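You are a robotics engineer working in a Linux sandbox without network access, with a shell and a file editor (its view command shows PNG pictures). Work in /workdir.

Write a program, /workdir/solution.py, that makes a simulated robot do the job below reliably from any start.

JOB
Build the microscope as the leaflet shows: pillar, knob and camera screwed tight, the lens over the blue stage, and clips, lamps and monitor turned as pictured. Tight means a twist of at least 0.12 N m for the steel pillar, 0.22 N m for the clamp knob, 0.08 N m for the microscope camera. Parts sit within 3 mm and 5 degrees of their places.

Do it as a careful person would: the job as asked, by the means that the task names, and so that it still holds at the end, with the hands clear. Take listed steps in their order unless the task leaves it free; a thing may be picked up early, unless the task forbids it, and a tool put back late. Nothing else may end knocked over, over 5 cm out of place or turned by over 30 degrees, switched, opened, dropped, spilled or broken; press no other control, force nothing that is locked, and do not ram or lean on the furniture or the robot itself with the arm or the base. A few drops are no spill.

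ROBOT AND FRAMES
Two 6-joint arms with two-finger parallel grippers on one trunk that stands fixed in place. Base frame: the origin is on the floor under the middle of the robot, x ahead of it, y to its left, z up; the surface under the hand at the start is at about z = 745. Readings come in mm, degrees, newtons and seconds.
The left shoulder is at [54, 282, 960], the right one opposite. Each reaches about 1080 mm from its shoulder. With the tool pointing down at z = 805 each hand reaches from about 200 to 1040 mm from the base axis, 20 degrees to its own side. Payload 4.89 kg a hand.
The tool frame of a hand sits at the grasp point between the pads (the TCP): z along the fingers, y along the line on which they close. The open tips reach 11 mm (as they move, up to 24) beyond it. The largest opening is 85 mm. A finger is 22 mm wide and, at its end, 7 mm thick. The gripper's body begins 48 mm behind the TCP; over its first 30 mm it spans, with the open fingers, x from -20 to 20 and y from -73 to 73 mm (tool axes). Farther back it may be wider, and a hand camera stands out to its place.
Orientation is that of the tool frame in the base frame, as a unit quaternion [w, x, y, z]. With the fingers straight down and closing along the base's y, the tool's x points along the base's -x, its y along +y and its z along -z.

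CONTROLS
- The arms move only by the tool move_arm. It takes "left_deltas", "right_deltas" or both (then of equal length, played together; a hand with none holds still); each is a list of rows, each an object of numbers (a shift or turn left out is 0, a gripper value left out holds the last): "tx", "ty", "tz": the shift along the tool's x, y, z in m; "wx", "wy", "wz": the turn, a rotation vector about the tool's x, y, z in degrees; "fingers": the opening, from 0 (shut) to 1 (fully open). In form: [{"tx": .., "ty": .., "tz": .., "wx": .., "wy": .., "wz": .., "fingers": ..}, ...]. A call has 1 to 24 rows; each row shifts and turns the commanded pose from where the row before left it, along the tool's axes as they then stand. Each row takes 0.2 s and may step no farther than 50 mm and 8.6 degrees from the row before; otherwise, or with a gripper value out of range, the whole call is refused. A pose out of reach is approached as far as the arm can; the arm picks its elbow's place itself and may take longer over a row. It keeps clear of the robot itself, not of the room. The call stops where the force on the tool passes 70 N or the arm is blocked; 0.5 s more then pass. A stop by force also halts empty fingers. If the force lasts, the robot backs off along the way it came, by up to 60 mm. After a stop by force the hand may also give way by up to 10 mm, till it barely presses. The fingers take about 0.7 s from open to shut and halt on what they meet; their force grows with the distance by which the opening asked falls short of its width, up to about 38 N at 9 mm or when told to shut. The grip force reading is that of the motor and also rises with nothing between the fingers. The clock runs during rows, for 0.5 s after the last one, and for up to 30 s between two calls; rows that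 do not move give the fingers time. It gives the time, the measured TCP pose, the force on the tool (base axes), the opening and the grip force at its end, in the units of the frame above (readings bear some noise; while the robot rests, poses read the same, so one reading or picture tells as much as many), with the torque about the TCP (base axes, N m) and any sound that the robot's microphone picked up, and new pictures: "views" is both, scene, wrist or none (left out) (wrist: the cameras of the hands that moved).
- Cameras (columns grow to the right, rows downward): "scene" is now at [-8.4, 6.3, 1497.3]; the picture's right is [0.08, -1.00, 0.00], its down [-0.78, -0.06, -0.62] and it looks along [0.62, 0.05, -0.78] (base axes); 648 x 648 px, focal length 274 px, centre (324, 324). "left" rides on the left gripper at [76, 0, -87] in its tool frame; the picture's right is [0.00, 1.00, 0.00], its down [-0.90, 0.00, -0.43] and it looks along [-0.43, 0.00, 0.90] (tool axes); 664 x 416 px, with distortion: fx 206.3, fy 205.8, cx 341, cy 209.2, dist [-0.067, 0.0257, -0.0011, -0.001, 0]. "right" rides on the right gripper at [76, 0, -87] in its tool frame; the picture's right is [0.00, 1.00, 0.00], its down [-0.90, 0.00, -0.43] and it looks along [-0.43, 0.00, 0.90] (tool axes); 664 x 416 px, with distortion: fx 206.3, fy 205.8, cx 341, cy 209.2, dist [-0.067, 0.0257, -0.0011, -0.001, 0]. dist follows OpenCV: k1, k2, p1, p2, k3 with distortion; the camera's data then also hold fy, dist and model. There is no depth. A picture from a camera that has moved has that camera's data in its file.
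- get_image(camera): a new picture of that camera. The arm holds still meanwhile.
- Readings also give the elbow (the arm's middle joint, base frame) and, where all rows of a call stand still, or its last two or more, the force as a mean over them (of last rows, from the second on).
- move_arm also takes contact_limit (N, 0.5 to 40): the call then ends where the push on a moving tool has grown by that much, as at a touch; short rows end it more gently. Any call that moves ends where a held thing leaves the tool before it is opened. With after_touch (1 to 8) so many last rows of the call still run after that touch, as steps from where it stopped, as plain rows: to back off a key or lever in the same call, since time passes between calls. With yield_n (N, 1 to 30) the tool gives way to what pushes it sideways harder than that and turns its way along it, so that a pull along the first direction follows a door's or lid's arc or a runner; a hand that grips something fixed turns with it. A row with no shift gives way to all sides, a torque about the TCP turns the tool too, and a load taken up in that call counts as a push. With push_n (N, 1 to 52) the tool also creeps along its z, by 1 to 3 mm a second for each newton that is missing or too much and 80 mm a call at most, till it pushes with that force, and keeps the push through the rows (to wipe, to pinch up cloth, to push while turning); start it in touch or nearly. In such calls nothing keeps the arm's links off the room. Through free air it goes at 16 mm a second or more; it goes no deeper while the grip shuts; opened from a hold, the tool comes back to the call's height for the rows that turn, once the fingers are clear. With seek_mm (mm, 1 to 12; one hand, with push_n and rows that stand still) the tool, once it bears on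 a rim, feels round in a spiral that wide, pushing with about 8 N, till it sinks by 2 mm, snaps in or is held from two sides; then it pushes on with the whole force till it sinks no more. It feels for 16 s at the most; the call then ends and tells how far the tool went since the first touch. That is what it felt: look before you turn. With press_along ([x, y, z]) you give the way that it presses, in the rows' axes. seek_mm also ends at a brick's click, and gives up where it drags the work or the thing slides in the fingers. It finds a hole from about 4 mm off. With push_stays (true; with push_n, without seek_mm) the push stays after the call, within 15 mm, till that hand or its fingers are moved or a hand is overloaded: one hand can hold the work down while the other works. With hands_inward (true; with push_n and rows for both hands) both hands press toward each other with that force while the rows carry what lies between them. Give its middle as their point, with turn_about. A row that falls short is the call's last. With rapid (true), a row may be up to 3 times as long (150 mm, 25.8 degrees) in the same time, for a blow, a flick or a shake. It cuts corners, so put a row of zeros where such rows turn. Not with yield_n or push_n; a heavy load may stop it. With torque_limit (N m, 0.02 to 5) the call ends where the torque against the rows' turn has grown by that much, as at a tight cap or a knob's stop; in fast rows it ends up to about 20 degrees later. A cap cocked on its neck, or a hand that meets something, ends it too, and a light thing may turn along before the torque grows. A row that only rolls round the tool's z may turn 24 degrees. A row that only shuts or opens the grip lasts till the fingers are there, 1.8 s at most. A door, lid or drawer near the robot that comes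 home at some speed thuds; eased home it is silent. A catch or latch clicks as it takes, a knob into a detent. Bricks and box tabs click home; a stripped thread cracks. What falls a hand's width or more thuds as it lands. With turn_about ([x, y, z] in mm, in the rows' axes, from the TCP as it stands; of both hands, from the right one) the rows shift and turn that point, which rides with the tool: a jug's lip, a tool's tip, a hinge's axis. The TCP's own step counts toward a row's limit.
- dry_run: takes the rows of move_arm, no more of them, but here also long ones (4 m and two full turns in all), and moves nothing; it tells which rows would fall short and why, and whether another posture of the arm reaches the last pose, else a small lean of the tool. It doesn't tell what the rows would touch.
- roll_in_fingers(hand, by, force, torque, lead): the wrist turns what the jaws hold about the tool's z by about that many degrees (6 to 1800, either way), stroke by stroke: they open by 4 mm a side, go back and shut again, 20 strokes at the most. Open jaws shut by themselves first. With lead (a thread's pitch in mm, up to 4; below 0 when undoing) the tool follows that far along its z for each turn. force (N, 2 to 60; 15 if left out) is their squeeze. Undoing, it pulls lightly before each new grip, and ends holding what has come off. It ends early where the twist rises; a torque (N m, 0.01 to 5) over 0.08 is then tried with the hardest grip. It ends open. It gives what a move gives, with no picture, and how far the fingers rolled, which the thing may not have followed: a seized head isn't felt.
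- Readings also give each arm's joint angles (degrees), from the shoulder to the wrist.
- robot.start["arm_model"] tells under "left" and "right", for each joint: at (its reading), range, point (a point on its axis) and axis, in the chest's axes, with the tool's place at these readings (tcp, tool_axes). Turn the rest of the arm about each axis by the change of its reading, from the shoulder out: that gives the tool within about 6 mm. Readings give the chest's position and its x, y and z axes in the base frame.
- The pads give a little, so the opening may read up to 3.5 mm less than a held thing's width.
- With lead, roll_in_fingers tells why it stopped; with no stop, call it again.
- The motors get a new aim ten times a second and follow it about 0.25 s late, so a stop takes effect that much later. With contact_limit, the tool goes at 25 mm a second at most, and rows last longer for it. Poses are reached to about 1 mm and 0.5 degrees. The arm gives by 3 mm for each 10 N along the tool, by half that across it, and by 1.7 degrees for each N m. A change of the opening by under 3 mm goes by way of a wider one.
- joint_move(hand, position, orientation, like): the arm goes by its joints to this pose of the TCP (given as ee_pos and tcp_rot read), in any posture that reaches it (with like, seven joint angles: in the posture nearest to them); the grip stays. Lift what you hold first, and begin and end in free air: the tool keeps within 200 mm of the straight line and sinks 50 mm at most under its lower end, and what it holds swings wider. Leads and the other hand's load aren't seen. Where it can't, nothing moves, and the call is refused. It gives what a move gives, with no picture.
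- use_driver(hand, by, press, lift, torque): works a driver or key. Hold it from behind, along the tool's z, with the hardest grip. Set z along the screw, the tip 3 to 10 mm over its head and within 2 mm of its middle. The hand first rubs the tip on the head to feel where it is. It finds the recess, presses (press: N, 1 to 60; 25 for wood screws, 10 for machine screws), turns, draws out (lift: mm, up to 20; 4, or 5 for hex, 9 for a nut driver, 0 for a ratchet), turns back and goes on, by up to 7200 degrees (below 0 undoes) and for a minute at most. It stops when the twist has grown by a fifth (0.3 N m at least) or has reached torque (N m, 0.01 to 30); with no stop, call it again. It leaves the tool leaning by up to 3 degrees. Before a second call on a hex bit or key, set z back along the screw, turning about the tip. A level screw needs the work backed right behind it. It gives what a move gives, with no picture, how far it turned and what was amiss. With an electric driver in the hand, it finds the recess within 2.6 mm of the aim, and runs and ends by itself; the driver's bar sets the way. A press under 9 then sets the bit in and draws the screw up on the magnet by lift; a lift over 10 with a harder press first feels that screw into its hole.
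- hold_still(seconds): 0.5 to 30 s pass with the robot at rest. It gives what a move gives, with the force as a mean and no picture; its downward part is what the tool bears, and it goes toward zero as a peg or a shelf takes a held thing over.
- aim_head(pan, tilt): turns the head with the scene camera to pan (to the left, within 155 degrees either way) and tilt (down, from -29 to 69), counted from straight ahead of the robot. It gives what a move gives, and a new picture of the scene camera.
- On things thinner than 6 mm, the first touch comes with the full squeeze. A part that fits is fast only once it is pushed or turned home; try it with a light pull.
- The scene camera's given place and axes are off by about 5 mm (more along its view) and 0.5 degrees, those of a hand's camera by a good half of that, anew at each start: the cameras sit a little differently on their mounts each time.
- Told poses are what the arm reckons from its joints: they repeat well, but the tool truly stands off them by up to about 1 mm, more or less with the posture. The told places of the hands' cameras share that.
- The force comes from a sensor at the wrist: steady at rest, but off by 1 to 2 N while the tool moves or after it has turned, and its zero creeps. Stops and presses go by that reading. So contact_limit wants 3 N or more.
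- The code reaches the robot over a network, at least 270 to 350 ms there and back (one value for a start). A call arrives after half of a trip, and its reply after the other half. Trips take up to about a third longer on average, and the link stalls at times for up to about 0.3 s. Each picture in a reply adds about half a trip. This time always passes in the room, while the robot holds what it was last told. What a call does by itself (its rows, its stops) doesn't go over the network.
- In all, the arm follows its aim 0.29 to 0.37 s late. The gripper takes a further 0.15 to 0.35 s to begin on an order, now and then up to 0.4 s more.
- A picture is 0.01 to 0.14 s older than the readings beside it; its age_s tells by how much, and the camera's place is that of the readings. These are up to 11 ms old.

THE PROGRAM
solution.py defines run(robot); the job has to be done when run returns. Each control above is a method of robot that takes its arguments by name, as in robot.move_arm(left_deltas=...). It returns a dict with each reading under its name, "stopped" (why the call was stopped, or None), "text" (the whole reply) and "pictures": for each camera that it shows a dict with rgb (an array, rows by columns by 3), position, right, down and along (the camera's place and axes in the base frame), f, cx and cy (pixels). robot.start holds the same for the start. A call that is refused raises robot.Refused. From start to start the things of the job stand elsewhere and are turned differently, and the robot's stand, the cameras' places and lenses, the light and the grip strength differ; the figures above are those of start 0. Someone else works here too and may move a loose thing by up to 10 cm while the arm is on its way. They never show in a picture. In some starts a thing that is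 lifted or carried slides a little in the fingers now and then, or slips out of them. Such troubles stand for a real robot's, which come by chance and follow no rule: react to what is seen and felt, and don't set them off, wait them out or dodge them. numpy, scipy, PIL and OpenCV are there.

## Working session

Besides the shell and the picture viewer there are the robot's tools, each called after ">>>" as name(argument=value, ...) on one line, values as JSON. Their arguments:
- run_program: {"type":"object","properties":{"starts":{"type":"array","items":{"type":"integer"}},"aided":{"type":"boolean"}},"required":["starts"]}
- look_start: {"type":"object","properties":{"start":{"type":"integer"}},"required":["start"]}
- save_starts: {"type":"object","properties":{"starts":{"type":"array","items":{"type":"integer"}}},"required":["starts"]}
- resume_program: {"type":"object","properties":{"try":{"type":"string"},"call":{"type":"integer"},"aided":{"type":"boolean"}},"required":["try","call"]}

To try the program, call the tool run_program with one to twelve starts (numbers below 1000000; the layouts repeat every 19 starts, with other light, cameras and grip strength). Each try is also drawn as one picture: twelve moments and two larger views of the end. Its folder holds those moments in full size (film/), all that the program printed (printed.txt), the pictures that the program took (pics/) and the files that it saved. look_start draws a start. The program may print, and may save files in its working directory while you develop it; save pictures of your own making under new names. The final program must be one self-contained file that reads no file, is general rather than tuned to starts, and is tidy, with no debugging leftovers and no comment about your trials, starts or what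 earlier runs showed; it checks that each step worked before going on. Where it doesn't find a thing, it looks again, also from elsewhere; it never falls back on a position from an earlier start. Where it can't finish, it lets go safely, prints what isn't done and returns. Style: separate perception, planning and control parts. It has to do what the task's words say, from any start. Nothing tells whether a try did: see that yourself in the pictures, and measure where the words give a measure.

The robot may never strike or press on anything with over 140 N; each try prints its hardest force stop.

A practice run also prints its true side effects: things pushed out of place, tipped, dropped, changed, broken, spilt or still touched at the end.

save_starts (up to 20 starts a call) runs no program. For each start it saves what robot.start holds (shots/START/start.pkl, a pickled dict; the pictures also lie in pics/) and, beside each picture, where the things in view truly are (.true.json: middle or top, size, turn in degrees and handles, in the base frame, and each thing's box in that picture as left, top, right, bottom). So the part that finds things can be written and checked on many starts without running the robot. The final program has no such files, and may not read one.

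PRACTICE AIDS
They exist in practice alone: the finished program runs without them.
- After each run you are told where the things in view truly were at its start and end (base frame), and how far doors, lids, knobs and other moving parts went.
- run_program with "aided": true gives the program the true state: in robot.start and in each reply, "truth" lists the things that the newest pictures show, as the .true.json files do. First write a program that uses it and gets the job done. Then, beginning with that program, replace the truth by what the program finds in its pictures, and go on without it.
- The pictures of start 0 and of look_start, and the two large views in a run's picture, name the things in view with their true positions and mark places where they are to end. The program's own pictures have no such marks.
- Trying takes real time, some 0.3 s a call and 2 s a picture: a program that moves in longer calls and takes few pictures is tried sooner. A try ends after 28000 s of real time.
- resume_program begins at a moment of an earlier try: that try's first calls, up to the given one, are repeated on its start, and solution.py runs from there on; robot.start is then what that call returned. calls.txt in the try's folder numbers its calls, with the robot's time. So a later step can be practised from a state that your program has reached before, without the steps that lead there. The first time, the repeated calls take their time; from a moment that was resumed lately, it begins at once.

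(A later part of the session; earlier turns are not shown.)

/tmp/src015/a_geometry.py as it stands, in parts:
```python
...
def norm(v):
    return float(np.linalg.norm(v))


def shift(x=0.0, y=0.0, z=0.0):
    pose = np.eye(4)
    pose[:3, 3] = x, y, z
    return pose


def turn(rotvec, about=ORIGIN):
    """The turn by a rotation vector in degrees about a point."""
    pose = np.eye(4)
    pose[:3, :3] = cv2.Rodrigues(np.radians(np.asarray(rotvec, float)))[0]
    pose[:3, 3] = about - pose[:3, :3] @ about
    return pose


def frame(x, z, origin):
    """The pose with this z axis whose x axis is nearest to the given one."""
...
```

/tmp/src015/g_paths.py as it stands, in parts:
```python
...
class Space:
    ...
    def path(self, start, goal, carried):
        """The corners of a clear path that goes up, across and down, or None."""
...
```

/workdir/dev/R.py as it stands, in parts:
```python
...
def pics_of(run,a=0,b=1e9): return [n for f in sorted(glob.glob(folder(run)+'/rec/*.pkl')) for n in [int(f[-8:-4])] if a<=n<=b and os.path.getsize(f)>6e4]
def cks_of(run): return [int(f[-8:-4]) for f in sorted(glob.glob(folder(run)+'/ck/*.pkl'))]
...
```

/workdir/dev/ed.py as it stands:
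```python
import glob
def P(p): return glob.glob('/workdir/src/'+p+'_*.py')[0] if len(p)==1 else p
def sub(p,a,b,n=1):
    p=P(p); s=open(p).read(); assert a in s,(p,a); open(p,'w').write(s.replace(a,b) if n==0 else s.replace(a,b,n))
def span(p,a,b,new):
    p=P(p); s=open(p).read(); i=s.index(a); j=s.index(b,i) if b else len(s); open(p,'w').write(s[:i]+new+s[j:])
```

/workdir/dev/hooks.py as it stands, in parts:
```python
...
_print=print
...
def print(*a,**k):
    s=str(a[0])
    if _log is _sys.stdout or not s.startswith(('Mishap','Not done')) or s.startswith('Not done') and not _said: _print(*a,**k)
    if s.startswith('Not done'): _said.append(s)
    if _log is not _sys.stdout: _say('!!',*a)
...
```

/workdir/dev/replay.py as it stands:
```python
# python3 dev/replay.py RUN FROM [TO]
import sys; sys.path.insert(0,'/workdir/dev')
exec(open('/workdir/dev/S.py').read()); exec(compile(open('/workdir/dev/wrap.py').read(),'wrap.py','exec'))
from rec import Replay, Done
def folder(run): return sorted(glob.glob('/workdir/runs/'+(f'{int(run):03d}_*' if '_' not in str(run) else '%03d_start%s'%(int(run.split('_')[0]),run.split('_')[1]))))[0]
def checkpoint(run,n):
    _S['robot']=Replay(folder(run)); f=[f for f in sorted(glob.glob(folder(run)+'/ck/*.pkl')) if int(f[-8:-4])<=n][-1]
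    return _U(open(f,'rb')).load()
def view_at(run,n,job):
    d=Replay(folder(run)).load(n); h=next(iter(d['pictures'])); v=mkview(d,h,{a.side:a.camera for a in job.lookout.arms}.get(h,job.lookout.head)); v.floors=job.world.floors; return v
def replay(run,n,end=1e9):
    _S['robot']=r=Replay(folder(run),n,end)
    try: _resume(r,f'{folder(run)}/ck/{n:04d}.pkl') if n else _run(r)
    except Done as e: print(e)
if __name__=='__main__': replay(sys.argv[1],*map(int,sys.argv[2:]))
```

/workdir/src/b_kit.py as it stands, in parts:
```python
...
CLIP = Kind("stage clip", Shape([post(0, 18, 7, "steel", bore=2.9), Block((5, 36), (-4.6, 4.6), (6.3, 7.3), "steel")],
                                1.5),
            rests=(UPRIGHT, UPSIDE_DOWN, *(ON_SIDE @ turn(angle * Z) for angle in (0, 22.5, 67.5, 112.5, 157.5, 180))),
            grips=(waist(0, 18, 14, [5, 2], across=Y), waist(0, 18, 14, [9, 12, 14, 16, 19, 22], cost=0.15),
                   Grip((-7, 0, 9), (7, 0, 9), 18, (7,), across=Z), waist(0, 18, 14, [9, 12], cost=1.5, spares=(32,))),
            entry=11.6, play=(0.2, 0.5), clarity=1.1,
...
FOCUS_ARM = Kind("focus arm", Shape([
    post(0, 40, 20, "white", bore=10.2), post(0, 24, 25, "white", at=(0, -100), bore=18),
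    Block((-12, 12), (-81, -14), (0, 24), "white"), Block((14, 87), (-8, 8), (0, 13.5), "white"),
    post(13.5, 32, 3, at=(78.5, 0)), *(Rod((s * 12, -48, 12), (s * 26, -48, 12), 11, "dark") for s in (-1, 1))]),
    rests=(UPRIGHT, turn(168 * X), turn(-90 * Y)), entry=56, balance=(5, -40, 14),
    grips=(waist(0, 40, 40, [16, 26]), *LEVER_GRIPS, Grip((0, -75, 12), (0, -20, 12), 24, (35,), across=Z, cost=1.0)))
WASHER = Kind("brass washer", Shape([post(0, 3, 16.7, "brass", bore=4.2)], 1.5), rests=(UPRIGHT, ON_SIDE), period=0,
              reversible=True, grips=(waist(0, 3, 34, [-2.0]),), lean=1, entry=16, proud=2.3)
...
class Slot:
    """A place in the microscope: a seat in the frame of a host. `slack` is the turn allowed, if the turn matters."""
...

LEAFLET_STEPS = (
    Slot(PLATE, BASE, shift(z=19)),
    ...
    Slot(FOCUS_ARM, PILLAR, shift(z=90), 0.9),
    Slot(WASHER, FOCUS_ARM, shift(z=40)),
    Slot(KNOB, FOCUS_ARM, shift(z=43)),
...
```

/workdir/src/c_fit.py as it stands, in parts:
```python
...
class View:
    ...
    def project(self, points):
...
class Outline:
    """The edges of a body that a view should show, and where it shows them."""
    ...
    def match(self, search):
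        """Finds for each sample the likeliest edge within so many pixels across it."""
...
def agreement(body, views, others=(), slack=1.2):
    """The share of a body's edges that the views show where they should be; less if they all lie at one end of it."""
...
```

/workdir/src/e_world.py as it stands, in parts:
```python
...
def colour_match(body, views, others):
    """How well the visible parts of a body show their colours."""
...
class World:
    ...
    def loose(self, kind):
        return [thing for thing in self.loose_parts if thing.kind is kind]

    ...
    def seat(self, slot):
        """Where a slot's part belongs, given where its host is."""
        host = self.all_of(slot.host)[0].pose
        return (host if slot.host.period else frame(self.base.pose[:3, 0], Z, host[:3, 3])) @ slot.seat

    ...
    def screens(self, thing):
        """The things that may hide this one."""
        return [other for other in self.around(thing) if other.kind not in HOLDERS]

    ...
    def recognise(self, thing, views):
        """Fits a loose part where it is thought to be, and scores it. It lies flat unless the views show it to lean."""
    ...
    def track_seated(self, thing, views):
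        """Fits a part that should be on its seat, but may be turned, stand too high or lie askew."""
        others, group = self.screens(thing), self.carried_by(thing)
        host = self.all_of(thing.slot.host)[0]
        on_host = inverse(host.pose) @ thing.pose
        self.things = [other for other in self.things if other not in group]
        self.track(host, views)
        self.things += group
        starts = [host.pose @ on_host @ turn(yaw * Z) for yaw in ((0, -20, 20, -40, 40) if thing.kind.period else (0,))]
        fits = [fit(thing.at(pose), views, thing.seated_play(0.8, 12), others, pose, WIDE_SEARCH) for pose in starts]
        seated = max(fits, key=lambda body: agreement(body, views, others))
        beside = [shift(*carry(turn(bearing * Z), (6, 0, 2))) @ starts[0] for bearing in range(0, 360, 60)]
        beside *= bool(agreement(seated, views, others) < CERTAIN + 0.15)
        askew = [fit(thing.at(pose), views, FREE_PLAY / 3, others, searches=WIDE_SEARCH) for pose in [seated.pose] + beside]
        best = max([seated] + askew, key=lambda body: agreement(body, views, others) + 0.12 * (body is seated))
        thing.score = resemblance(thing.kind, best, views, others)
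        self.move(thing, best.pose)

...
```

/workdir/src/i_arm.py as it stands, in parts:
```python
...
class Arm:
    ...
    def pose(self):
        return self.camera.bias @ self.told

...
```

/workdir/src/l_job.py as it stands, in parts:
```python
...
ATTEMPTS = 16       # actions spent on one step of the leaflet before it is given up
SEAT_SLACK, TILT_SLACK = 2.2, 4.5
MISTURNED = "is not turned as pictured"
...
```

```bash
cd /workdir && cat dev/R.py && cat src/j_lookout.py && sed -n 1,215p src/c_fit.py
```

```text
# usage: exec(open('/workdir/dev/R.py').read())
import sys,os,time
ARGS=sys.argv[1:]; sys.argv=['x']
exec(open('/workdir/dev/replay.py').read().split("if __name__")[0]); exec(open('/workdir/dev/why.py').read())
cv2.setNumThreads(1)
def pics_of(run,a=0,b=1e9): return [n for f in sorted(glob.glob(folder(run)+'/rec/*.pkl')) for n in [int(f[-8:-4])] if a<=n<=b and os.path.getsize(f)>6e4]
def cks_of(run): return [int(f[-8:-4]) for f in sorted(glob.glob(folder(run)+'/ck/*.pkl'))]
def truth_of(run,N):
    T=[]
    for n in N:
        for t in pickle.load(open(f'{folder(run)}/rec/{n:04d}.pkl','rb')).get('truth') or []:
            if not any(u['name']==t['name'] and norm(np.subtract(u['centre'],t['centre']))<5 for u in T): T.append(t)
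    return T
def survey_of(run):
    n=cks_of(run)[0]; job=checkpoint(run,n); N=pics_of(run,1,n)[1:15]
    return job,[view_at(run,k,job) for k in N],truth_of(run,N)
def show(ims,cols=4,f='/tmp/a.png'): cv2.imwrite(f,mosaic(ims,cols))


# ======================================================================================
# Control: moving about and looking
# ======================================================================================

REST_HEIGHT, SURVEY_HEIGHT = TABLE_HEIGHT + 300, TABLE_HEIGHT + 215
LIKELY = 0.33       # the least likeness of a part seen from near by


class Lookout:
    """Moves the arms about the table, one at a time, and keeps the world up to date with what their cameras see."""

    def __init__(self, robot):
        self.robot, self.head = robot, Camera()
        self.arms = [Arm(robot, side) for side in ("left", "right")]
        self.world = World(View(robot.start["pictures"]["scene"], self.head))
        self.head_place = np.array(robot.start["pictures"]["scene"]["position"])
        self.active = None

    def table_place(self, arm, ahead, outward):
        x, y, _ = self.world.table.pose[:3, 3]
        return max(x + ahead, 380), y + outward * np.sign(arm.kinematics.foot[1])

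    def rest_pose(self, arm):
        return pointing_down((*self.table_place(arm, -150, 390), REST_HEIGHT))

    def arm_cost(self, arm, place):
        return side_cost(self.world, arm, place) + 0.3 * (arm is not self.active)

    def arm_for(self, place):
        return min(self.arms, key=lambda arm: self.arm_cost(arm, place) - 9 * bool(arm.load))

    def space(self, arm, without=None):
        """The free space for an arm while the other one rests."""
        bodies = [thing for thing in self.world.things if thing not in (arm.load, without)]
        bodies += [Body(other.hand.shape, self.rest_pose(other)) for other in self.arms if other is not arm]
        return Space(arm.kinematics, self.world.table, bodies)

    def use(self, arm):
        """Sends the arm that was at work to its rest, unless it is this one."""
        if self.active not in (arm, None):
            self.go(self.active, [self.rest_pose(self.active)])
        self.active = arm

    def go(self, arm, goals):
        """Takes the tool to the first of the goals to which there is a clear path that the arm can follow."""
        self.use(arm)
        space = self.space(arm)
        paths, unchecked = itertools.tee(corners for goal in itertools.islice(goals, 8)
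                                         for corners in itertools.islice(space.paths(arm.aimed, goal, arm.carried), 5))
        corners = next(itertools.chain(filter(arm.can_reach, paths), unchecked), None)
        if not corners:
            raise Mishap("there is no clear path")
        arm.haven = None
        arm.travel(corners)
        arm.haven = corners[-1]

    def look(self, arm):
        view = arm.picture(self.world.floors)
        if arm.load:
            view.load = arm.load.at(arm.load.pose)
        return view

    def look_down(self, arm, place, yaw, height=SURVEY_HEIGHT):
        """A view from above a place, higher up if the assembly or the load is tall."""
        top = max(thing.skin()[:, 2].max() for thing in self.world.assembly)
        pose = pointing_down((*place[:2], max(height, top + 40 + arm.carried[:, 2].max())), yaw)
        self.go(arm, [shift(-0.5 * rise, 0, rise) @ pose for rise in range(0, 160, 30)])
        return self.look(arm)

    def sweep(self, arm, yaw=0.0):
        """Views of the arm's half of the table, from the outside in."""
        places = (-160, 390), (70, 390), (70, 130), (-160, 130)
        return [self.look_down(arm, self.table_place(arm, *place), yaw) for place in places]

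    def views_of_base(self, arm):
        return [self.look_down(arm, self.world.base.middle, yaw, SURVEY_HEIGHT - 30) for yaw in (-100, 0, 100)]

    def overview(self):
        self.use(None)
        sight = self.world.table.pose[:3, 3] - self.head_place
        reply = self.robot.aim_head(pan=heading(sight), tilt=angle_between(sight, Z) - 90)
        return View(reply["pictures"]["scene"], self.head)

    def wake(self):
        for arm in self.arms:
            arm.travel([shift(z=max(0, REST_HEIGHT - arm.pose[2, 3])) @ arm.pose, self.rest_pose(arm)])

    def survey(self):
        """Finds everything on the table. The first survey also learns how the hands' cameras sit."""
        world, views = self.world, []
        world.read_overview(self.overview())
        for arm in self.arms[::-1]:
            own = self.sweep(arm) + self.views_of_base(arm)
            if not views:
                world.locate_base(own[-3:])
            if arm.camera.table_colour is None:
                learn_table_colour(own)
                if not views:
                    calibrate(own[-4:], world.base)
                    world.locate_base(own[-3:])
                seen_at = calibrate(own[-4:], world.base)
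                if not views:
                    world.base.pose = shift(z=TABLE_HEIGHT - seen_at[2, 3]) @ seen_at
                arm.camera.bias = shift(*(world.base.pose - seen_at)[:3, 3])
            world.track(world.base, own[-3:])
            views += own
        for thing in [world.table] + world.all_of(LEAFLET, *HOLDERS):
            world.sharpen(thing, views)
        self.search(views)

    def views_of(self, thing, count):
        """Close views of a thing from different sides."""
        arm, views = self.arm_for(thing.middle), []
        for _ in range(count):
            eyes = [view.eye for view in views]
            self.go(arm, viewpoints(self.space(arm), arm.carried, thing, self.world.screens(thing), eyes, arm.aimed))
            views.append(self.look(arm))
        return views

    def examine(self, thing):
        """Looks closely at a loose part and refits it. Gives the views."""
        views = self.views_of(thing, 2)
        self.world.recognise(thing, views)
        return views

    def take_stock(self, views, refuted):
        """Finds missing parts in the views and checks the doubtful ones from near by; those views are added."""
        for _ in range(3):
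            count = len(refuted)
            for thing in self.world.take_stock(views, refuted):
                if thing.score < CERTAIN:
                    guess = replace(thing, score=0)
                    views += self.examine(thing)
                    if thing.score < LIKELY:
                        self.world.things.remove(thing)
                        refuted += [guess, thing]
            if len(refuted) == count:
                break

    def further_views(self, near):
        """Sets of new views: round a place, then all over the table and from other sides."""
        if near is not None:
            low, high = self.world.table_area()
            centre = np.clip(near[:2], low[:2] + 130, high[:2] - 130)
            yield [self.look_down(self.arm_for(near), centre, yaw) for yaw in (-80, 80)]
        for yaw in (0, 70, -70)[near is None:]:
            for arm in sorted(self.arms, key=lambda arm: arm is not self.active):
                yield self.sweep(arm, yaw)

    def search(self, views, near=None, refuted=()):
        """Looks for the missing parts till all are found. In the end, the best of the doubtful finds have to do."""
        world, refuted, more = self.world, list(refuted), self.further_views(near)
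        for new in itertools.chain([[]] * (near is None and bool(views)), more):
            views = list(views)[-14:] + new
            self.take_stock(views, refuted)
            if not world.missing():
                return
        for thing in sorted(refuted, key=lambda thing: -thing.score):
            if thing.score > POSSIBLE and thing.kind in world.missing():
                world.things.append(thing)

    def lose(self, things, views=(), refuted=()):
        """Forgets where these parts were and searches for them."""
        self.world.things = [thing for thing in self.world.things if thing not in things]
        self.search(views, things[0].middle, refuted)

    def make_sure_of_base(self):
        """To be called when the base has been tracked: if the views did not show it, it is looked for anew."""
        if self.world.base.score < LIKELY:
            views = self.views_of_base(self.active)
            self.world.locate_base(views)
            self.world.track(self.world.base, views)
            raise Mishap("the base was not where it had been seen")


# ======================================================================================
# Perception: pictures and fitting shapes to their edges
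# ======================================================================================

def told_pose(picture):
    return frame(picture["right"], picture["along"], picture["position"])


class Camera:
    """What is learnt about a camera."""

    def __init__(self):
        self.offset = np.eye(4)     # how it sits on its mount
        self.bias = np.eye(4)       # the shift that brings its arm's readings into the frame common to both arms
        self.table_colour = None


class View:
    """One picture with its camera's place, and the hand and the floors that are known to show in it."""

    def __init__(self, picture, camera, hand=None, floors=()):
        self.camera, self.told_hand, self.floors = camera, hand, floors
        self.load = None
        self.rgb = picture["rgb"]
        self.told = told_pose(picture)
        self.focal = np.array([picture["f"], picture.get("fy", picture["f"])])
        self.centre = np.array([picture["cx"], picture["cy"]]) - 0.5
        self.distortion = np.array(picture.get("dist", np.zeros(5)), float)

    @property
    def pose(self):
        return self.camera.bias @ self.told @ self.camera.offset

    @property
    def hand(self):
        return self.told_hand and Body(self.told_hand.shape, self.camera.bias @ self.told_hand.pose)

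    @property
    def foreground(self):
        return [body for body in (self.hand, self.load) if body]

    @property
    def eye(self):
        return self.pose[:3, 3]

    def project(self, points):
        local = carry(inverse(self.pose), points)
        depth = np.maximum(local[..., 2], 1e-3)
        x, y = np.clip(local[..., 0] / depth, -3, 3), np.clip(local[..., 1] / depth, -3, 3)
        k1, k2, p1, p2, k3 = self.distortion
        r2 = x * x + y * y
        radial = 1 + r2 * (k1 + r2 * (k2 + r2 * k3))
        bent = np.stack([x * radial + 2 * p1 * x * y + p2 * (r2 + 2 * x * x),
                         y * radial + p1 * (r2 + 2 * y * y) + 2 * p2 * x * y], -1)
        return bent * self.focal + self.centre

    def frames(self, pixels, border=4):
        return ((pixels > border) & (pixels < np.array(self.rgb.shape[1::-1]) - 1 - border)).all(-1)

    def sees(self, points, others=()):
        """Whether the points are in the picture with neither the hand nor another body before them."""
        seen = self.frames(self.project(points))
        for other, margin in [(body, 1.2) for body in self.foreground] + [(body, -0.3) for body in others]:
            seen[seen] = ~other.hides(points[seen], self.eye, margin)
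        return seen


def sample(image, pixels, mode=cv2.INTER_LINEAR):
    return cv2.remap(image, pixels.astype(np.float32), None, mode, borderMode=cv2.BORDER_REPLICATE)


@lru_cache(maxsize=16)
def slopes_of(view):
    """The picture's gradients to the right and downward, in 64ths of a grey level per pixel."""
    smooth = cv2.GaussianBlur((view.rgb.astype(np.float32) / 255) ** 0.8, (0, 0), 0.6)
    return [cv2.Scharr(smooth, -1, dx, 1 - dx, scale=255 * 2).astype(np.int16) for dx in (1, 0)]


class Outline:
    """The edges of a body that a view should show, and where it shows them."""

    def __init__(self, body, view, others=(), masked=True):
        self.body, self.view = body, view
        eye = carry(inverse(body.pose), view.eye)
        points, tangents = body.shape.outline(eye)
        shown = ~body.shape.hides(points, eye)
        self.whole = int(shown.sum())
        if masked:
            shown[shown] = view.sees(carry(body.pose, points[shown]), others)
        self.local, self.tangents = points[shown], tangents[shown]
        self.count = len(self.local)
        if self.count:
            self.place()
            self.trust = self.clearness()

    def place(self):
        self.points = carry(self.body.pose, self.local)
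        nudged = self.view.project(self.points + np.vstack([ORIGIN, 0.05 * np.eye(3)])[:, None])
        self.pixels = nudged[0]
        per_mm = (nudged[1:] - self.pixels) / 0.05
        along = np.einsum("ink,ni->nk", per_mm, self.tangents @ self.body.pose[:3, :3].T)
        self.along = unit(along)
        self.across = self.along[:, ::-1] * [1, -1]
        self.pull = np.einsum("ink,nk->ni", per_mm, self.across)
        self.stretch = np.minimum(np.linalg.norm(along, axis=1) / (np.linalg.norm(self.pull, axis=1) + 1e-9), 1)

    def clearness(self):
        """Lower for an edge that runs so near beside another one that the two blur together."""
        first, second = cKDTree(self.pixels).query_pairs(4.0, output_type="ndarray").T
        apart = np.abs(((self.pixels[second] - self.pixels[first]) * self.across[first]).sum(1))
        beside = (np.abs((self.across[first] * self.across[second]).sum(1)) > 0.94) & (apart > 0.7) & (apart < 3.2)
        trust = np.ones(self.count)
        trust[first[beside]] = trust[second[beside]] = 0.2
        return trust

    def match(self, search):
        """Finds for each sample the likeliest edge within so many pixels across it."""
        self.place()
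        steps = np.arange(-np.ceil(search) - 0.5, np.ceil(search) + 0.6, 0.5)
        grid = self.pixels[:, None] + steps[:, None] * self.across[:, None]
        gx, gy = (sample(slope, grid, cv2.INTER_CUBIC) / np.float32(64) for slope in slopes_of(self.view))
        nx, ny = self.across.T.astype(np.float32)[:, :, None, None]
        strength = np.sqrt(((gx * nx + gy * ny) ** 2).sum(2))
        askew = ((gx * ny - gy * nx) ** 2).sum(2)
        quality = (strength ** 2 / (strength ** 2 + 4 * askew + 9))[:, 1:-1]
        before, here, after = strength[:, :-2], strength[:, 1:-1], strength[:, 2:]
        quality = quality * ((here >= before) & (here > after))
        best = (quality * here ** 0.3 * np.exp(-(steps[1:-1] / search) ** 2)).argmax(1)
        pick = np.arange(self.count), best
        bend = np.minimum(before[pick] - 2 * here[pick] + after[pick], -1e-6)
        self.miss = steps[best + 1] + 0.25 * np.clip((before[pick] - after[pick]) / bend, -1, 1)
        self.quality = quality[pick]
        self.weight = self.quality * self.trust * self.stretch / (1 + (self.miss / (0.3 * search)) ** 2)

    def rows(self, axes):
        """Pixels that each sample moves across its edge per mm and degree of the body's motion in these axes."""
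        spin = np.radians(np.cross(self.points - axes[:3, 3], self.pull))
        return np.hstack([self.pull @ axes[:3, :3], spin @ axes[:3, :3]])


def outlines_of(body, views, others=()):
    return [outline for outline in (Outline(body, view, others) for view in views) if outline.count > 5]


def agreement(body, views, others=(), slack=1.2):
    """The share of a body's edges that the views show where they should be; less if they all lie at one end of it."""
    outlines = outlines_of(body, views, others)
    doubt = 0.04 * max((outline.whole for outline in outlines), default=1)
    found, total = np.zeros(2), np.zeros(2)
    for outline in outlines:
        outline.match(2.0)
        counts, halves = outline.stretch * np.sqrt(outline.trust), body.shape.half_of(outline.local)
        found += np.bincount(halves, counts * outline.quality * np.exp(-(outline.miss / slack) ** 2), 2)
        total += np.bincount(halves, counts, 2)
    share = found.sum() / (total.sum() + 2 * doubt)
    return min(share, 1.5 * ((found + 3 * doubt * share) / (total + 3 * doubt)).min())


def twist(step):
    return shift(*step[:3]) @ turn(step[3:])


def motion_to_fit(bodies, views, play, others, axes, searches):
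    """The motion that lays the edges of the bodies, moved as one, on those of the views.

    `play` is how far they may plausibly shift along and turn about each axis, or else rows of such motions.
    """
    play = np.diag(play) if np.ndim(play) == 1 else play
    stiffness = np.linalg.inv(play.T @ play + 1e-6 * np.eye(6))
    moved, total = [Body(body.shape, body.pose) for body in bodies], np.zeros(6)
    for count, search in enumerate(np.repeat(searches, 2)):
        if count % 4 == 0:
            outlines = [outline for body in moved
                        for outline in outlines_of(body, views, [*others, *(b for b in moved if b is not body)])]
        left, right = stiffness.copy(), -stiffness @ total
        for outline in outlines:
            outline.match(search)
            rows = outline.rows(axes)
            weighted = rows.T * outline.weight / (0.5 * search) ** 2
            left += weighted @ rows
            right += weighted @ outline.miss
        total += np.linalg.solve(left, right)
        motion = axes @ twist(total) @ inverse(axes)
        for body, start in zip(moved, bodies):
            body.pose = motion @ start.pose
    return motion


def fit(body, views, play, others=(), axes=None, searches=(5, 3, 2, 1.5)):
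    """A copy of the body, fitted to the views; unless other axes are given, they stand upright at its middle."""
    axes = shift(*body.middle) if axes is None else axes
    return Body(body.shape, motion_to_fit([body], views, play, others, axes, searches) @ body.pose)


def calibrate(views, base):
    """Finds how a hand's camera sits from views of the base and of the open pads; gives the base's pose."""
    camera, base = views[0].camera, Body(base.shape, base.pose)
    first, axes = base.pose, shift(*base.middle)
    total = np.r_[np.zeros(6), camera.offset[:3, 3], rotvec_of(camera.offset)]
    for search in (10, 8, 6, 5, 4, 3, 3, 2, 2, 1.5, 1.5):
        fine = search <= 3
        stiffness = np.diag(1 / np.array([20, 20, 1 if fine else 0.05, 0.02, 0.02, 10, 4, 4, 6, 0.2, 0.2, 0.2]) ** 2)
        left, right = stiffness.copy(), -stiffness @ total
        pads = [Outline(Body(OPEN_PADS, view.hand.pose), view, masked=False) for view in views if fine]
        for outline in outlines_of(base, views) + pads:
            outline.match(search)
            rows = np.hstack([outline.rows(axes) * (outline.body is base), -outline.rows(outline.view.pose)])
            weighted = rows.T * outline.weight / (0.5 * search) ** 2 * (1 if outline.body is base else 0.2)
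            left += weighted @ rows
            right += weighted @ outline.miss
        total += np.linalg.solve(left, right)
        base.pose, camera.offset = axes @ twist(total[:6]) @ inverse(axes) @ first, twist(total[6:])
    return base.pose
```

```bash
cd /workdir && export OMP_NUM_THREADS=1 && grep -n "def draw" -A14 dev/*.py | head -40; cat > /tmp/v1.py <<'E'
exec(open('/workdir/dev/R.py').read())
run='21_103'
_print(cks_of(run)); _print(pics_of(run,130,360))
ims=[]
for ck,N in ((130,pics_of(run,131,137)),(168,pics_of(run,169,175)),(306,pics_of(run,307,316)),(346,pics_of(run,347,353))):
    c=[k for k in cks_of(run) if abs(k-ck)<=1][0]
    job=checkpoint(run,c); t=job.world.loose(CLIP)[0]
    V=[view_at(run,k,job) for k in N]
    job.world.recognise(t,V); _print(ck,t.score,t.pose[2,:3],t.middle,[agreement(t,[v],job.world.screens(t)) for v in V],colour_match(t,V,job.world.screens(t)))
    for v in V:
        p=v.project(t.middle).astype(int); s=5
        im=cv2.resize(cv2.getRectSubPix(v.rgb[...,::-1].copy(),(80,80),(float(p[0])-.5,float(p[1])-.5)),None,fx=s,fy=s,interpolation=cv2.INTER_CUBIC)
        o=Outline(t,v)
        for q in o.pixels: cv2.circle(im,tuple(((q-p+40.5)*s).astype(int)),1,(0,0,255),-1)
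        ims.append(im)
cv2.imwrite('/tmp/a.png',np.vstack([np.hstack(ims[:4]),np.hstack(ims[4:8])]))
E
python3 /tmp/v1.py
```

```text
dev/S.py:18:def draw(v,bodies,c=None,size=None,n=400,others=(),label='',match=True):
dev/S.py-19-    c=bodies[0].middle if c is None else np.array(c,float); size=size or bodies[0].shape.reach*2.4
dev/S.py-20-    a=unit(c-v.eye); d=norm(c-v.eye); r=np.cross(a,Z)
dev/S.py-21-    if norm(r)<0.3: r=-v.pose[:3,0]-a*(-v.pose[:3,0]@a)
dev/S.py-22-    r=unit(r); dn=np.cross(a,r); u=(np.arange(n)-(n-1)/2)*size/n
dev/S.py-23-    im=gam(sample(v.rgb,v.project(c+u[None,:,None]*r+u[:,None,None]*dn),cv2.INTER_CUBIC)[:,:,::-1]).copy()
dev/S.py-24-    for b in bodies:
dev/S.py-25-        o=Outline(b,v,[x for x in others if x is not b])
dev/S.py-26-        if not o.count: continue
dev/S.py-27-        o.match(2); q=o.points-v.eye; z=q@a
dev/S.py-28-        for x,y,m,ql in zip(q@r/z*d*n/size+(n-1)/2,q@dn/z*d*n/size+(n-1)/2,o.miss,o.quality):
dev/S.py-29-            if abs(x)<5000 and abs(y)<5000: cv2.circle(im,(int(x*16),int(y*16)),14,(0,255,0) if (abs(m)<0.7 and ql>0.3) or not match else (0,0,255),-1,cv2.LINE_AA,4)
dev/S.py-30-    cv2.putText(im,label,(3,13),0,0.45,(0,255,255),1)
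dev/S.py-31-    return im
[2, 85, 91, 123, 130, 158, 168, 306, 346, 374, 404, 411, 442, 465, 472, 501, 534, 557, 564, 572, 580, 587, 618, 641, 648, 682, 689, 723, 730, 762, 779, 807, 824, 831, 860, 878, 886, 974, 982, 1002, 1009, 1098, 1126, 1143]
[130, 133, 137, 146, 157, 164, 171, 175, 178, 182, 185, 188, 191, 194, 200, 204, 207, 211, 214, 218, 221, 224, 227, 230, 234, 237, 240, 243, 248, 252, 255, 258, 261, 264, 267, 270, 274, 277, 280, 283, 288, 291, 294, 297, 300, 305, 312, 316, 331, 342, 349, 353, 360]
130 0.37012813352286383 [ 0.9 -0.4 -0. ] [540.1  89.1 765.4] [np.float64(0.4572667157080091), np.float64(0.3373274726559015)] 0.8347883399234358
168 0.22118142258619433 [ 0.9  0.4 -0. ] [564.5 386.  765.4] [np.float64(0.1704447733273224), np.float64(0.38165979786454457)] 0.7048669166886856
306 0.31070056056539397 [ 0.9 -0.4 -0. ] [571.  386.2 765.2] [np.float64(0.44235426570303743), np.float64(0.4249389594358066)] 0.5364818712263778
346 0.4017638812610262 [ 0.9 -0.4 -0. ] [648.1 140.5 775.3] [np.float64(0.4866263710578154), np.float64(0.44918719907292676)] 0.7516423110650173
```

View /tmp/a.png

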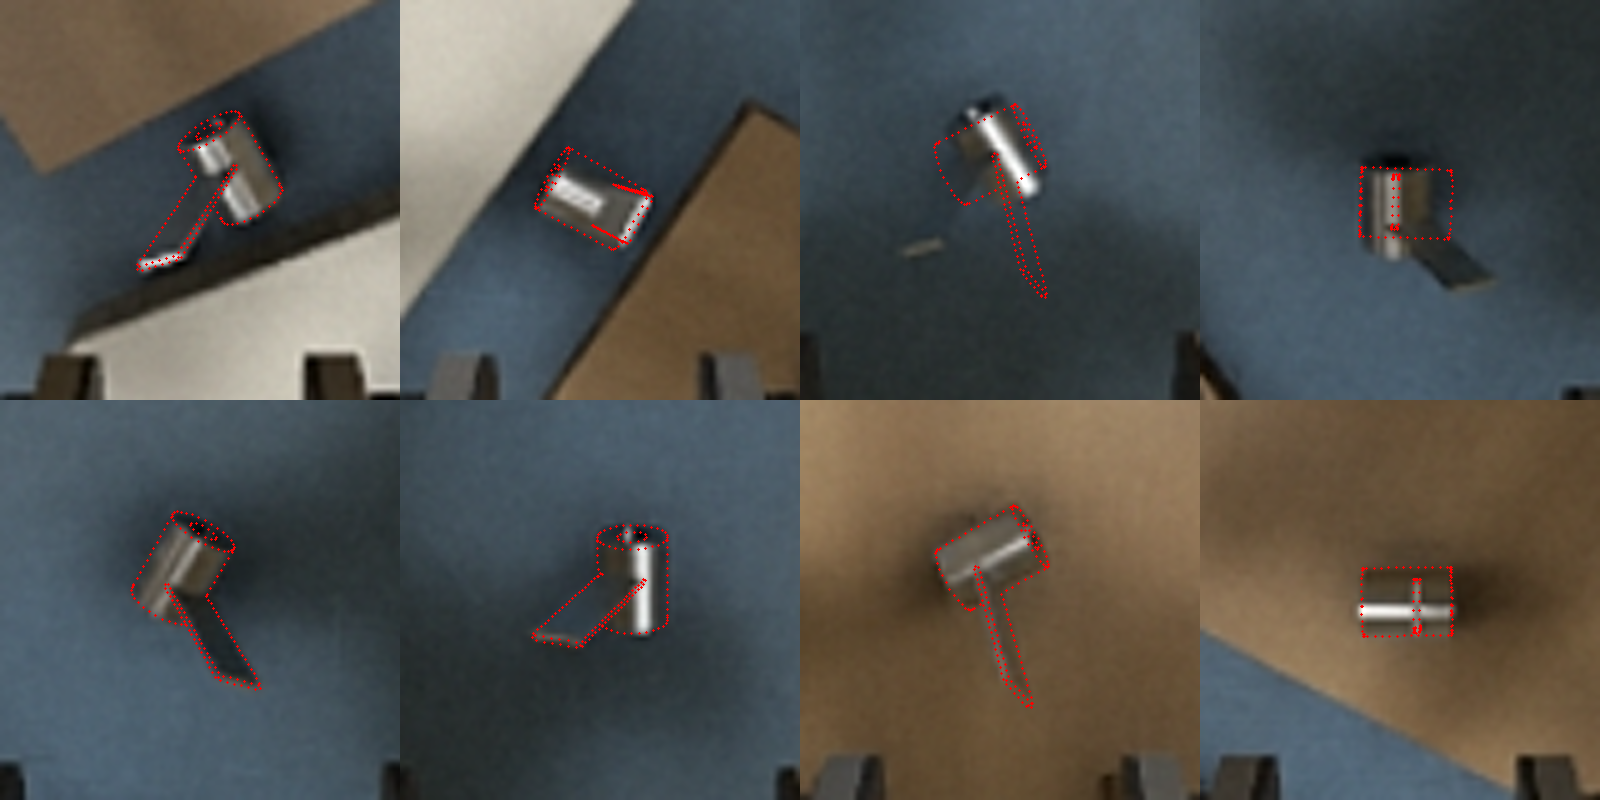

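```bash
cd /workdir && cat > dev/exstat.py <<'E'
import re,glob,sys,numpy as np,collections
T=collections.defaultdict(list);F=collections.defaultdict(list)
for pat in sys.argv[1:]:
  for f in sorted(glob.glob('/workdir/runs/%s*/trace.txt'%pat)):
    for l in open(f):
        m=re.match(r' *(\d+) examine  (.*?) sc(\S+) tilt(\S+) err\[(.*?)\]',l)
        if m:
            e=np.linalg.norm([float(x) for x in m[5].split()])
            (T if e<4.5 else F)[m[2]].append((float(m[3]),f.split('/')[-2][1:].replace('start','')+':'+m[1],round(e)))
for k in T: print(k,'TRUE low',[a[:2] for a in sorted(T[k])[:6]],'\n    FALSE high',sorted(F[k])[::-1][:8])
E
python3 dev/exstat.py 015 016 019_start57 019_start69 019_start71 020 021; sed -n 1,177p src/d_search.py
```

```text
stage plate TRUE low [(0.59, '16_53:141'), (0.64, '16_54:175'), (0.66, '19_69:65'), (0.67, '20_63:65'), (0.67, '21_61:84'), (0.68, '21_82:87')] 
    FALSE high [(0.03, '16_54:328', 384)]
stage clip TRUE low [(0.0, '21_103:270'), (0.26, '20_81:128'), (0.29, '20_84:184'), (0.31, '20_84:209'), (0.31, '21_103:252'), (0.31, '21_103:316')] 
    FALSE high [(0.28, '20_84:174', 10), (0.27, '21_103:218', 437), (0.26, '16_54:162', 465), (0.26, '16_54:157', 464), (0.25, '16_54:129', 162), (0.24, '16_54:152', 457), (0.22, '21_103:175', 9), (0.21, '21_103:211', 366)]
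spot lamp TRUE low [(0.44, '20_84:264'), (0.44, '20_84:315'), (0.44, '20_92:142'), (0.45, '19_57:366'), (0.46, '15_38:275'), (0.46, '20_77:261')] 
    FALSE high [(0.37, '16_54:115', 6), (0.21, '19_57:391', 6), (0.15, '15_38:300', 12), (0.08, '16_54:103', 452), (0.06, '20_63:507', 150), (0.06, '16_54:98', 430)]
steel pillar TRUE low [(0.36, '15_43:406'), (0.38, '15_40:301'), (0.44, '15_41:250'), (0.44, '15_42:324'), (0.47, '15_39:277'), (0.48, '21_67:346')] 
    FALSE high []
spacer sleeve TRUE low [(0.42, '21_67:404'), (0.43, '15_45:297'), (0.49, '15_40:346'), (0.49, '15_43:473'), (0.52, '21_64:446'), (0.53, '20_77:381')] 
    FALSE high [(0.66, '15_41:292', 6)]
focus arm TRUE low [(0.56, '15_38:438'), (0.59, '20_63:682'), (0.6, '15_41:325'), (0.6, '15_45:327'), (0.6, '16_53:580'), (0.6, '19_69:377')] 
    FALSE high []
brass washer TRUE low [(0.54, '21_103:786'), (0.54, '21_103:981'), (0.55, '21_103:988'), (0.59, '21_103:1008'), (0.59, '21_103:830'), (0.59, '21_103:838')] 
    FALSE high [(0.72, '15_38:470', 5)]
clamp knob TRUE low [(0.52, '15_41:385'), (0.55, '15_43:564'), (0.56, '15_39:408'), (0.56, '15_42:457'), (0.56, '15_45:387'), (0.6, '20_84:564')] 
    FALSE high [(0.58, '15_40:705', 139), (0.57, '15_40:550', 130), (0.53, '15_40:592', 135), (0.5, '15_39:512', 133), (0.48, '15_39:506', 139), (0.47, '15_39:549', 131), (0.46, '15_40:732', 131), (0.45, '15_40:494', 132)]
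zoom lens TRUE low [(0.41, '16_49:42'), (0.44, '20_77:552'), (0.46, '20_77:577'), (0.46, '21_67:62'), (0.47, '16_49:524'), (0.47, '20_59:510')] 
    FALSE high []
microscope camera TRUE low [(0.49, '20_81:683'), (0.49, '21_61:634'), (0.5, '19_57:757'), (0.52, '16_51:526'), (0.52, '21_70:698'), (0.53, '20_81:733')] 
    FALSE high []
small monitor TRUE low [(0.55, '16_55:624'), (0.56, '16_48:650'), (0.57, '20_84:808'), (0.59, '16_47:640'), (0.6, '15_45:572'), (0.64, '21_74:889')] 
    FALSE high []


# ======================================================================================
# Perception: finding things by their colours
# ======================================================================================

def ramp(value, zero, one):
    return np.clip((value - zero) / (one - zero), 0, 1)


def level_grid(low, high, cell, z):
    x, y = np.meshgrid(np.arange(low[0], high[0], cell), np.arange(low[1], high[1], cell), indexing="ij")
    return np.stack([x, y, np.full(x.shape, z)], -1)


def learn_table_colour(views):
    """Takes the bluer part of what a camera shows of the work area as the table."""
    points = level_grid((350, -520), (850, 520), 12, TABLE_HEIGHT).reshape(-1, 3)
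    rgb = np.vstack([sample(cv2.blur(v.rgb, (3, 3)), v.project(points)[None])[0][v.sees(points)] for v in views]) + 3.0
    blueness = rgb[:, 2] / rgb[:, 0]
    views[0].camera.table_colour = np.median(rgb[blueness > 0.87 * np.percentile(blueness, 85)], axis=0)


def hull_of(view, points):
    points = points[(points - view.eye) @ view.pose[:3, 2] > 5]
    return [cv2.convexHull(view.project(points).round().astype(np.int32))] if len(points) > 2 else []


def blank_out(mask, view, bodies):
    for body in bodies:
        for skin in body.shape.skins:
            cv2.fillPoly(mask, hull_of(view, carry(body.pose, skin)), 0)
    return mask


def floor_labels(view):
    """Numbers each pixel by the floor whose top it looks at; 0 for their sides, the hand and the room beyond."""
    labels = np.full(view.rgb.shape[:2], not view.floors, np.uint8)
    for number, floor in enumerate(view.floors, 1):
        slab = floor.shape.solids[0]
        for level, label in ((-1, 0), (1, number)):
            rim = [view.project(carry(floor.pose, slab.rim(level))).round().astype(np.int32)]
            cv2.polylines(cv2.fillPoly(labels, rim, label), rim, True, 0, 3)
    return blank_out(labels, view, view.foreground)


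def background(rgb, labels):
    """The median colour round each pixel on its own floor; a chequer of black and white keeps other pixels neutral."""
    small, result = rgb[::2, ::2], rgb.copy()
    chequer = (np.indices(small.shape[:2]).sum(0) % 2 * 255).astype(np.uint8)[..., None]
    for label in range(1, labels.max() + 1):
        median = cv2.medianBlur(np.where(labels[::2, ::2, None] == label, small, chequer), 25)
        cv2.copyTo(cv2.resize(median, rgb.shape[1::-1]), np.uint8(labels == label), result)
    return result


@lru_cache(maxsize=20)
def colours_of(view):
    """For each named colour, a picture of how well each pixel matches it, from 0 to 255.

    Steel mirrors its surroundings, so it is known only by standing out from the floor.
    """
    smooth, labels = cv2.GaussianBlur(view.rgb, (0, 0), 0.8), floor_labels(view)

    def tones(rgb):
        rgb = (rgb + np.float32(3)) / view.camera.table_colour.astype(np.float32)
        red, green, blue = cv2.split(cv2.log(rgb))
        light = cv2.log(sum(cv2.split(rgb)) / 3)
        return light, blue - red - 0.15 * light, green - (red + blue) / 2

    light, cool, tint = tones(smooth)
    light_around, cool_around, _ = tones(background(smooth, labels))
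    plain = ramp(np.abs(tint), 0.2, 0.1)
    black = ramp(light, -0.75, -1.1)
    grey = np.maximum(ramp(cool, -0.8, -0.62) * ramp(cool, -0.12, -0.28), black) * plain
    striking = np.where(labels, ramp(np.hypot(light - light_around, 2 * (cool - cool_around)), 0.12, 0.35), 0.5)
    wood = ramp(np.abs(cool + 0.9), 0.3, 0.17) * plain * (1 - black)
    bare_board = wood * np.isin(labels, [n for n, floor in enumerate(view.floors, 1) if floor.kind in HOLDERS])
    maps = dict(table=ramp(np.abs(cool), 0.3, 0.15), wood=wood,
                grey=grey, white=grey * ramp(light, -0.3, 0.15), dark=grey * ramp(light, 0.45, -0.1),
                steel=striking * plain * ramp(light, -1.3, -0.7) * ramp(cool, -0.05, -0.2) * (1 - 0.7 * bare_board),
                red=ramp(tint, -0.1, -0.25), brass=ramp(tint, 0.12, 0.25), blue=ramp(cool, 0.2, 0.38))
    return {name: (255 * match).astype(np.uint8) for name, match in maps.items()}


def unexplained(view, known):
    """A mask of the pixels that should show a bare floor."""
    return cv2.erode(blank_out(np.uint8(255) * (floor_labels(view) > 0), view, known), np.ones((3, 3), np.uint8))


class Evidence:
    """Level maps over a part of the table of how far the views agree that a point shows a colour."""

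    def __init__(self, views, low, high, cell, known=()):
        self.views, self.cell, self.low = views, cell, np.array(low[:2], float)
        self.coarse = level_grid(self.low + 3.5 * cell, np.add(high[:2], 8 * cell), 8 * cell, TABLE_HEIGHT)
        self.size = 8 * np.array(self.coarse.shape[:2])
        self.masks = [unexplained(view, known) for view in views]
        self.layers, self.pictures = {}, {}

    def layer(self, colour, height):
        height = 2 * self.cell * round(height / (2 * self.cell))
        if colour not in self.pictures:
            self.pictures[colour] = [cv2.merge([colours_of(view)[colour] & mask, mask])
                                     for view, mask in zip(self.views, self.masks)]
        if (colour, height) not in self.layers:
            points, total = self.coarse + height * Z, np.zeros((*self.size, 2), np.float32)
            for view, picture in zip(self.views, self.pictures[colour]):
                near = np.minimum(300 / np.linalg.norm(points - view.eye, axis=-1), 1.3) ** 3
                weight = np.maximum(near, 0.2 / len(self.views) ** 2) * ((points - view.eye) @ view.pose[:3, 2] > 30)
                pixels, weight = (cv2.resize(m.astype(np.float32), self.size[::-1].tolist())
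                                  for m in (view.project(points), np.dstack([weight, weight])))
                total += cv2.remap(picture, pixels, None, cv2.INTER_LINEAR) * weight
            self.layers[colour, height] = (255 * (total[..., 0] + 1.5) / (total[..., 1] + 6)).astype(np.uint8)
        return self.layers[colour, height]


def laid(kind, rest):
    """The pose of a part that lies this way on the plane z = 0, with its middle over the origin."""
    return shift(*-carry(rest, kind.shape.middle)[:2], -carry(rest, kind.shape.skin)[:, 2].min()) @ rest


def thinned(rows, count):
    return rows[np.linspace(0, len(rows), min(count, len(rows)), endpoint=False).astype(int)]


def template(kind, pose, margin):
    """Probes (colour, point, weight): points of the part that show a colour, and points beside it that don't."""
    above = carry(inverse(pose), [1, 2, 1e5])
    up, inside, beside = unit(above), [], []
    for solid in (solid for solid in kind.shape.solids if solid.colour):
        shape = Shape([solid], margin)
        points, tangents = shape.outline(above)
        out = margin * unit(np.cross(tangents, up))
        points, out = np.vstack([points, points]), np.vstack([out, -out])
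        free = ~shape.hides(points + out - 300 * up, above, margin / 2) & (kind.shape.distance(points + out) > margin / 2)
        chosen = thinned(np.flatnonzero(free), int(2.2 * np.sqrt(free.sum())) + 1)
        within = (points - 0.7 * out)[chosen]
        within += margin * unit(shape.middle - within) * (shape.distance(within) > -1)[:, None]
        inside += [(solid.colour, p) for p in within]
        beside += [(solid.colour, p) for p in (points + 1.3 * out)[chosen]]
        if isinstance(solid, Rod):
            inside += [(solid.colour, solid.a + t * (solid.b - solid.a)) for t in fractions(solid.length, 14, 0)]
    return [(colour, carry(pose, point), sign / len(probes))
            for sign, probes in ((1, inside), (-0.8, beside)) for colour, point in probes]


def candidates(kind, evidence, lifts, count):
    """Rough poses at which the colours fit the kind best, with their scores."""
    cell, found = evidence.cell, []
    for rest in kind.rests:
        pose = laid(kind, rest)
        probes = template(kind, pose, 1.6 * cell)
        border = int(max(norm(point[:2]) for _, point, _ in probes) / cell) + 2
        period = kind.period if abs(rest[2, 2]) > 0.99 else 180 if kind.reversible else 360
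        yaws = np.linspace(0, period, max(1, int(np.radians(period) * min(border, 24) / 2.5)), endpoint=False)
        best, choice = np.full(evidence.size, -1, np.float32), np.zeros(evidence.size, np.int16)
        options = list(itertools.product(lifts, yaws))
        padded = lru_cache(None)(lambda colour, z: np.pad(evidence.layer(colour, z), border, constant_values=64))
        for index, (lift, yaw) in enumerate(options):
            sums = np.zeros((2, *evidence.size), np.uint16)
            cells = np.round(carry(turn(yaw * Z), [point for _, point, _ in probes]) / cell).astype(int) + border
            for (colour, point, weight), (i, j, _) in zip(probes, cells):
                layer = padded(colour, 2 * cell * round((point[2] + lift) / (2 * cell)))
                sums[int(weight < 0)] += layer[i:i + evidence.size[0], j:j + evidence.size[1]]
            score = sums[0] * np.float32(probes[0][2] / 255) + sums[1] * np.float32(probes[-1][2] / 255)
            choice[score > best] = index
            best = np.maximum(best, score)
        peaks = np.argwhere((best == cv2.dilate(best, np.ones((5, 5), np.uint8))) & (best > 0.12))
        for peak in peaks[np.argsort(-best[tuple(peaks.T)])[:count]]:
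            lift, yaw = options[choice[tuple(peak)]]
            place = shift(*(evidence.low + peak * cell), TABLE_HEIGHT + lift)
            found.append((float(best[tuple(peak)]), place @ turn(yaw * Z) @ pose))
    found.sort(key=lambda candidate: -candidate[0])
    middles = np.array([carry(pose, kind.shape.middle) for _, pose in found])
    rivals = [(np.linalg.norm(middles[:i] - middles[i], axis=1) < kind.shape.reach).sum() for i in range(len(found))]
    return [candidate for candidate, better in zip(found, rivals) if better <= max(3, len(kind.rests))][:count]
```

```bash
cd /workdir && python3 - <<'E'
import sys; sys.path.insert(0,'/workdir/dev')
from ed import *
sub('b',"Slot(WASHER, FOCUS_ARM, shift(z=40)),","Slot(WASHER, FOCUS_ARM, shift(z=40 + SAG)),")
sub('b',"LEAFLET_STEPS = (","SAG = 1.5   # how much lower than its hub the focus arm hangs on average while it is not clamped\nLEAFLET_STEPS = (")
sub('j',"LIKELY = 0.33 ","LIKELY = 0.30 ")
sub('e',"""        starts = [host.pose @ on_host @ turn(yaw * Z) for yaw in ((0, -20, 20, -40, 40) if thing.kind.period else (0,))]
""","""        starts = [host.pose @ on_host @ turn(yaw * Z) for yaw in ((0, -20, 20, -40, 40) if thing.kind.period else (0,))]
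        starts.append(frame(starts[0][:3, 0], Z, [*self.seat(thing.slot)[:2, 3], starts[0][2, 3]]))
""")
sub('l',"SEAT_SLACK, TILT_SLACK = 2.2, 4.5","SEAT_SLACK, TILT_SLACK = 2.6, 4.5")
E
grep -n "def frame" -A8 src/a_geometry.py; for s in 64 72; do awk '$1>=60 && $1<=135' runs/021_start$s/trace.txt | grep -v "track" | cut -c1-170; echo; done; grep -h "slipped\|slid" runs/01[5-9]*/trace.txt runs/02*/trace.txt | sed 's/^ *[0-9]* //' | sort | uniq -c
```

```text
48:def frame(x, z, origin):
49-    """The pose with this z axis whose x axis is nearest to the given one."""
50-    z = unit(z)
51-    y = unit(np.cross(z, x))
52-    pose = np.eye(4)
53-    pose[:3] = np.column_stack([np.cross(y, z), y, z, origin])
54-    return pose
55-
56-
  60 plan left lean0 w57 costs 0.8 0.0 0.0 open 69 69 0.2s
  64 confirm  stage plate sc0.74 tilt0 err[ 0.9 -0.2 -0.1] truetilt0 [-0.1 -0.1 -0. 0. 0. 0. ]
  69 pinch 57 56.8 [-0.1 -1.4  4.3]
  71 !! Mishap: the stage plate slipped out of the fingers.
  77   MOVED stage plate [-3.  4.  0.] yaw 2.0 tilt 0 0
  81 stock  stage plate sc0.81 tilt0 err[1.2 0.4 0. ] truetilt0; missing []
  81 ==  stage plate cpu64
  88 examine  stage plate sc0.73 tilt0 err[ 1.3  0.2 -0.2] truetilt0
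  90 plan left lean0 w57 costs 0.8 0.0 0.0 open 69 69 0.2s
  95 confirm  stage plate sc0.73 tilt0 err[ 1.2  0.2 -0.3] truetilt0 [-0.1 -0. -0. 0. -0. 0. ]
 100 pinch 57 57.3 [0.1 0.3 0.4]
 104   in hand 0.65 [-0. -0. 0. 0. 0.4 -0. ]
 106   in hand 0.64 [ 0. -0. 0. 0. 0.2 -0. ]
 108   touch 1.8 short [ 0.8 -2.4  1. ]
 108 lowered 1.0 force [ 0.8 -2.4  1. ]
 117 seated  stage plate sc0.63 tilt0 err[ 0.9  0.1 -0.3] truetilt0 off seat [ 0.2 -0.4 -0.1 0. -0. 53.7]
 117 ==  stage clip cpu66
 124 examine  stage clip sc0.62 tilt0 err[ 1.   0.5 -0.5] truetilt0 dyaw-0.5
 126 plan left lean0 w14 costs 0.1 0.0 0.0 open 26 26 0.2s
 131 confirm  stage clip sc0.66 tilt0 err[ 1.2  0.5 -0.6] truetilt0 dyaw-0.5 [ 0.1 -0. -0.1 -0. 0. 0. ]

  63 confirm  stage plate sc0.77 tilt0 err[-1.  -0.7  0.5] truetilt0 [-0.1 -0.1 0.2 0. -0. 0. ]
  68 pinch 57 58.0 [-0.2 -0.5  3.3]
  70 !! Mishap: the stage plate slipped out of the fingers.
  76   MOVED stage plate [-6. 19.  0.] yaw -21.0 tilt 0 17
  80 stock  stage plate sc0.73 tilt19 err[-1.3 -0.3  0.9] truetilt17; missing []
  80 ==  stage plate cpu66
  87 examine  stage plate sc0.71 tilt17 err[-1.2 -0.2  0.1] truetilt17
  89 plan left lean0 w57 costs 0.9 0.0 0.0 open 69 69 0.1s
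  94 confirm  stage plate sc0.71 tilt17 err[-1.2 -0.2  0.1] truetilt17 [ 0. -0. 0.1 0. -0. 0. ]
  99 pinch 57 58.0 [0.4 0.1 0.2]
 103   in hand 0.67 [ 0.3 0. 0. -0. 0.3 0. ]
 105   in hand 0.63 [ 0.2 0.1 0. -0. 0.2 0. ]
 107   touch 2.4 short [0.4 0.  1.9]
 107 lowered 1.6 force [0.4 0.  1.9]
 115 seated  stage plate sc0.64 tilt0 err[-0.9 -1.1  0.4] truetilt0 off seat [ 0.1 0.6 0.3 -0. -0. -154.1]
 115 ==  stage clip cpu68
 123 examine  stage clip sc0.66 tilt0 err[-0.2 -0.6  0.2] truetilt0 dyaw-0.9
 125 plan left lean0 w14 costs 1.0 0.0 0.0 open 26 26 0.5s
 129 confirm  stage clip sc0.65 tilt0 err[-0.3 -0.7  0.3] truetilt0 dyaw-0.9 [-0.1 -0. 0.1 0. -0. -0. ]
 134 pinch 14 12.8 [ 0.3 -0.3 -0.2]

      2 !! Mishap: the brass washer slipped out of the fingers.
      3 !! Mishap: the microscope camera slipped out of the fingers.
      3 !! Mishap: the spacer sleeve slipped out of the fingers.
     10 !! Mishap: the spot lamp slid in the fingers.
      1 !! Mishap: the spot lamp slipped out of the fingers.
      2 !! Mishap: the stage clip slid in the fingers.
      2 !! Mishap: the stage clip slipped out of the fingers.
      7 !! Mishap: the stage plate slid in the fingers.
      7 !! Mishap: the stage plate slipped out of the fingers.
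```

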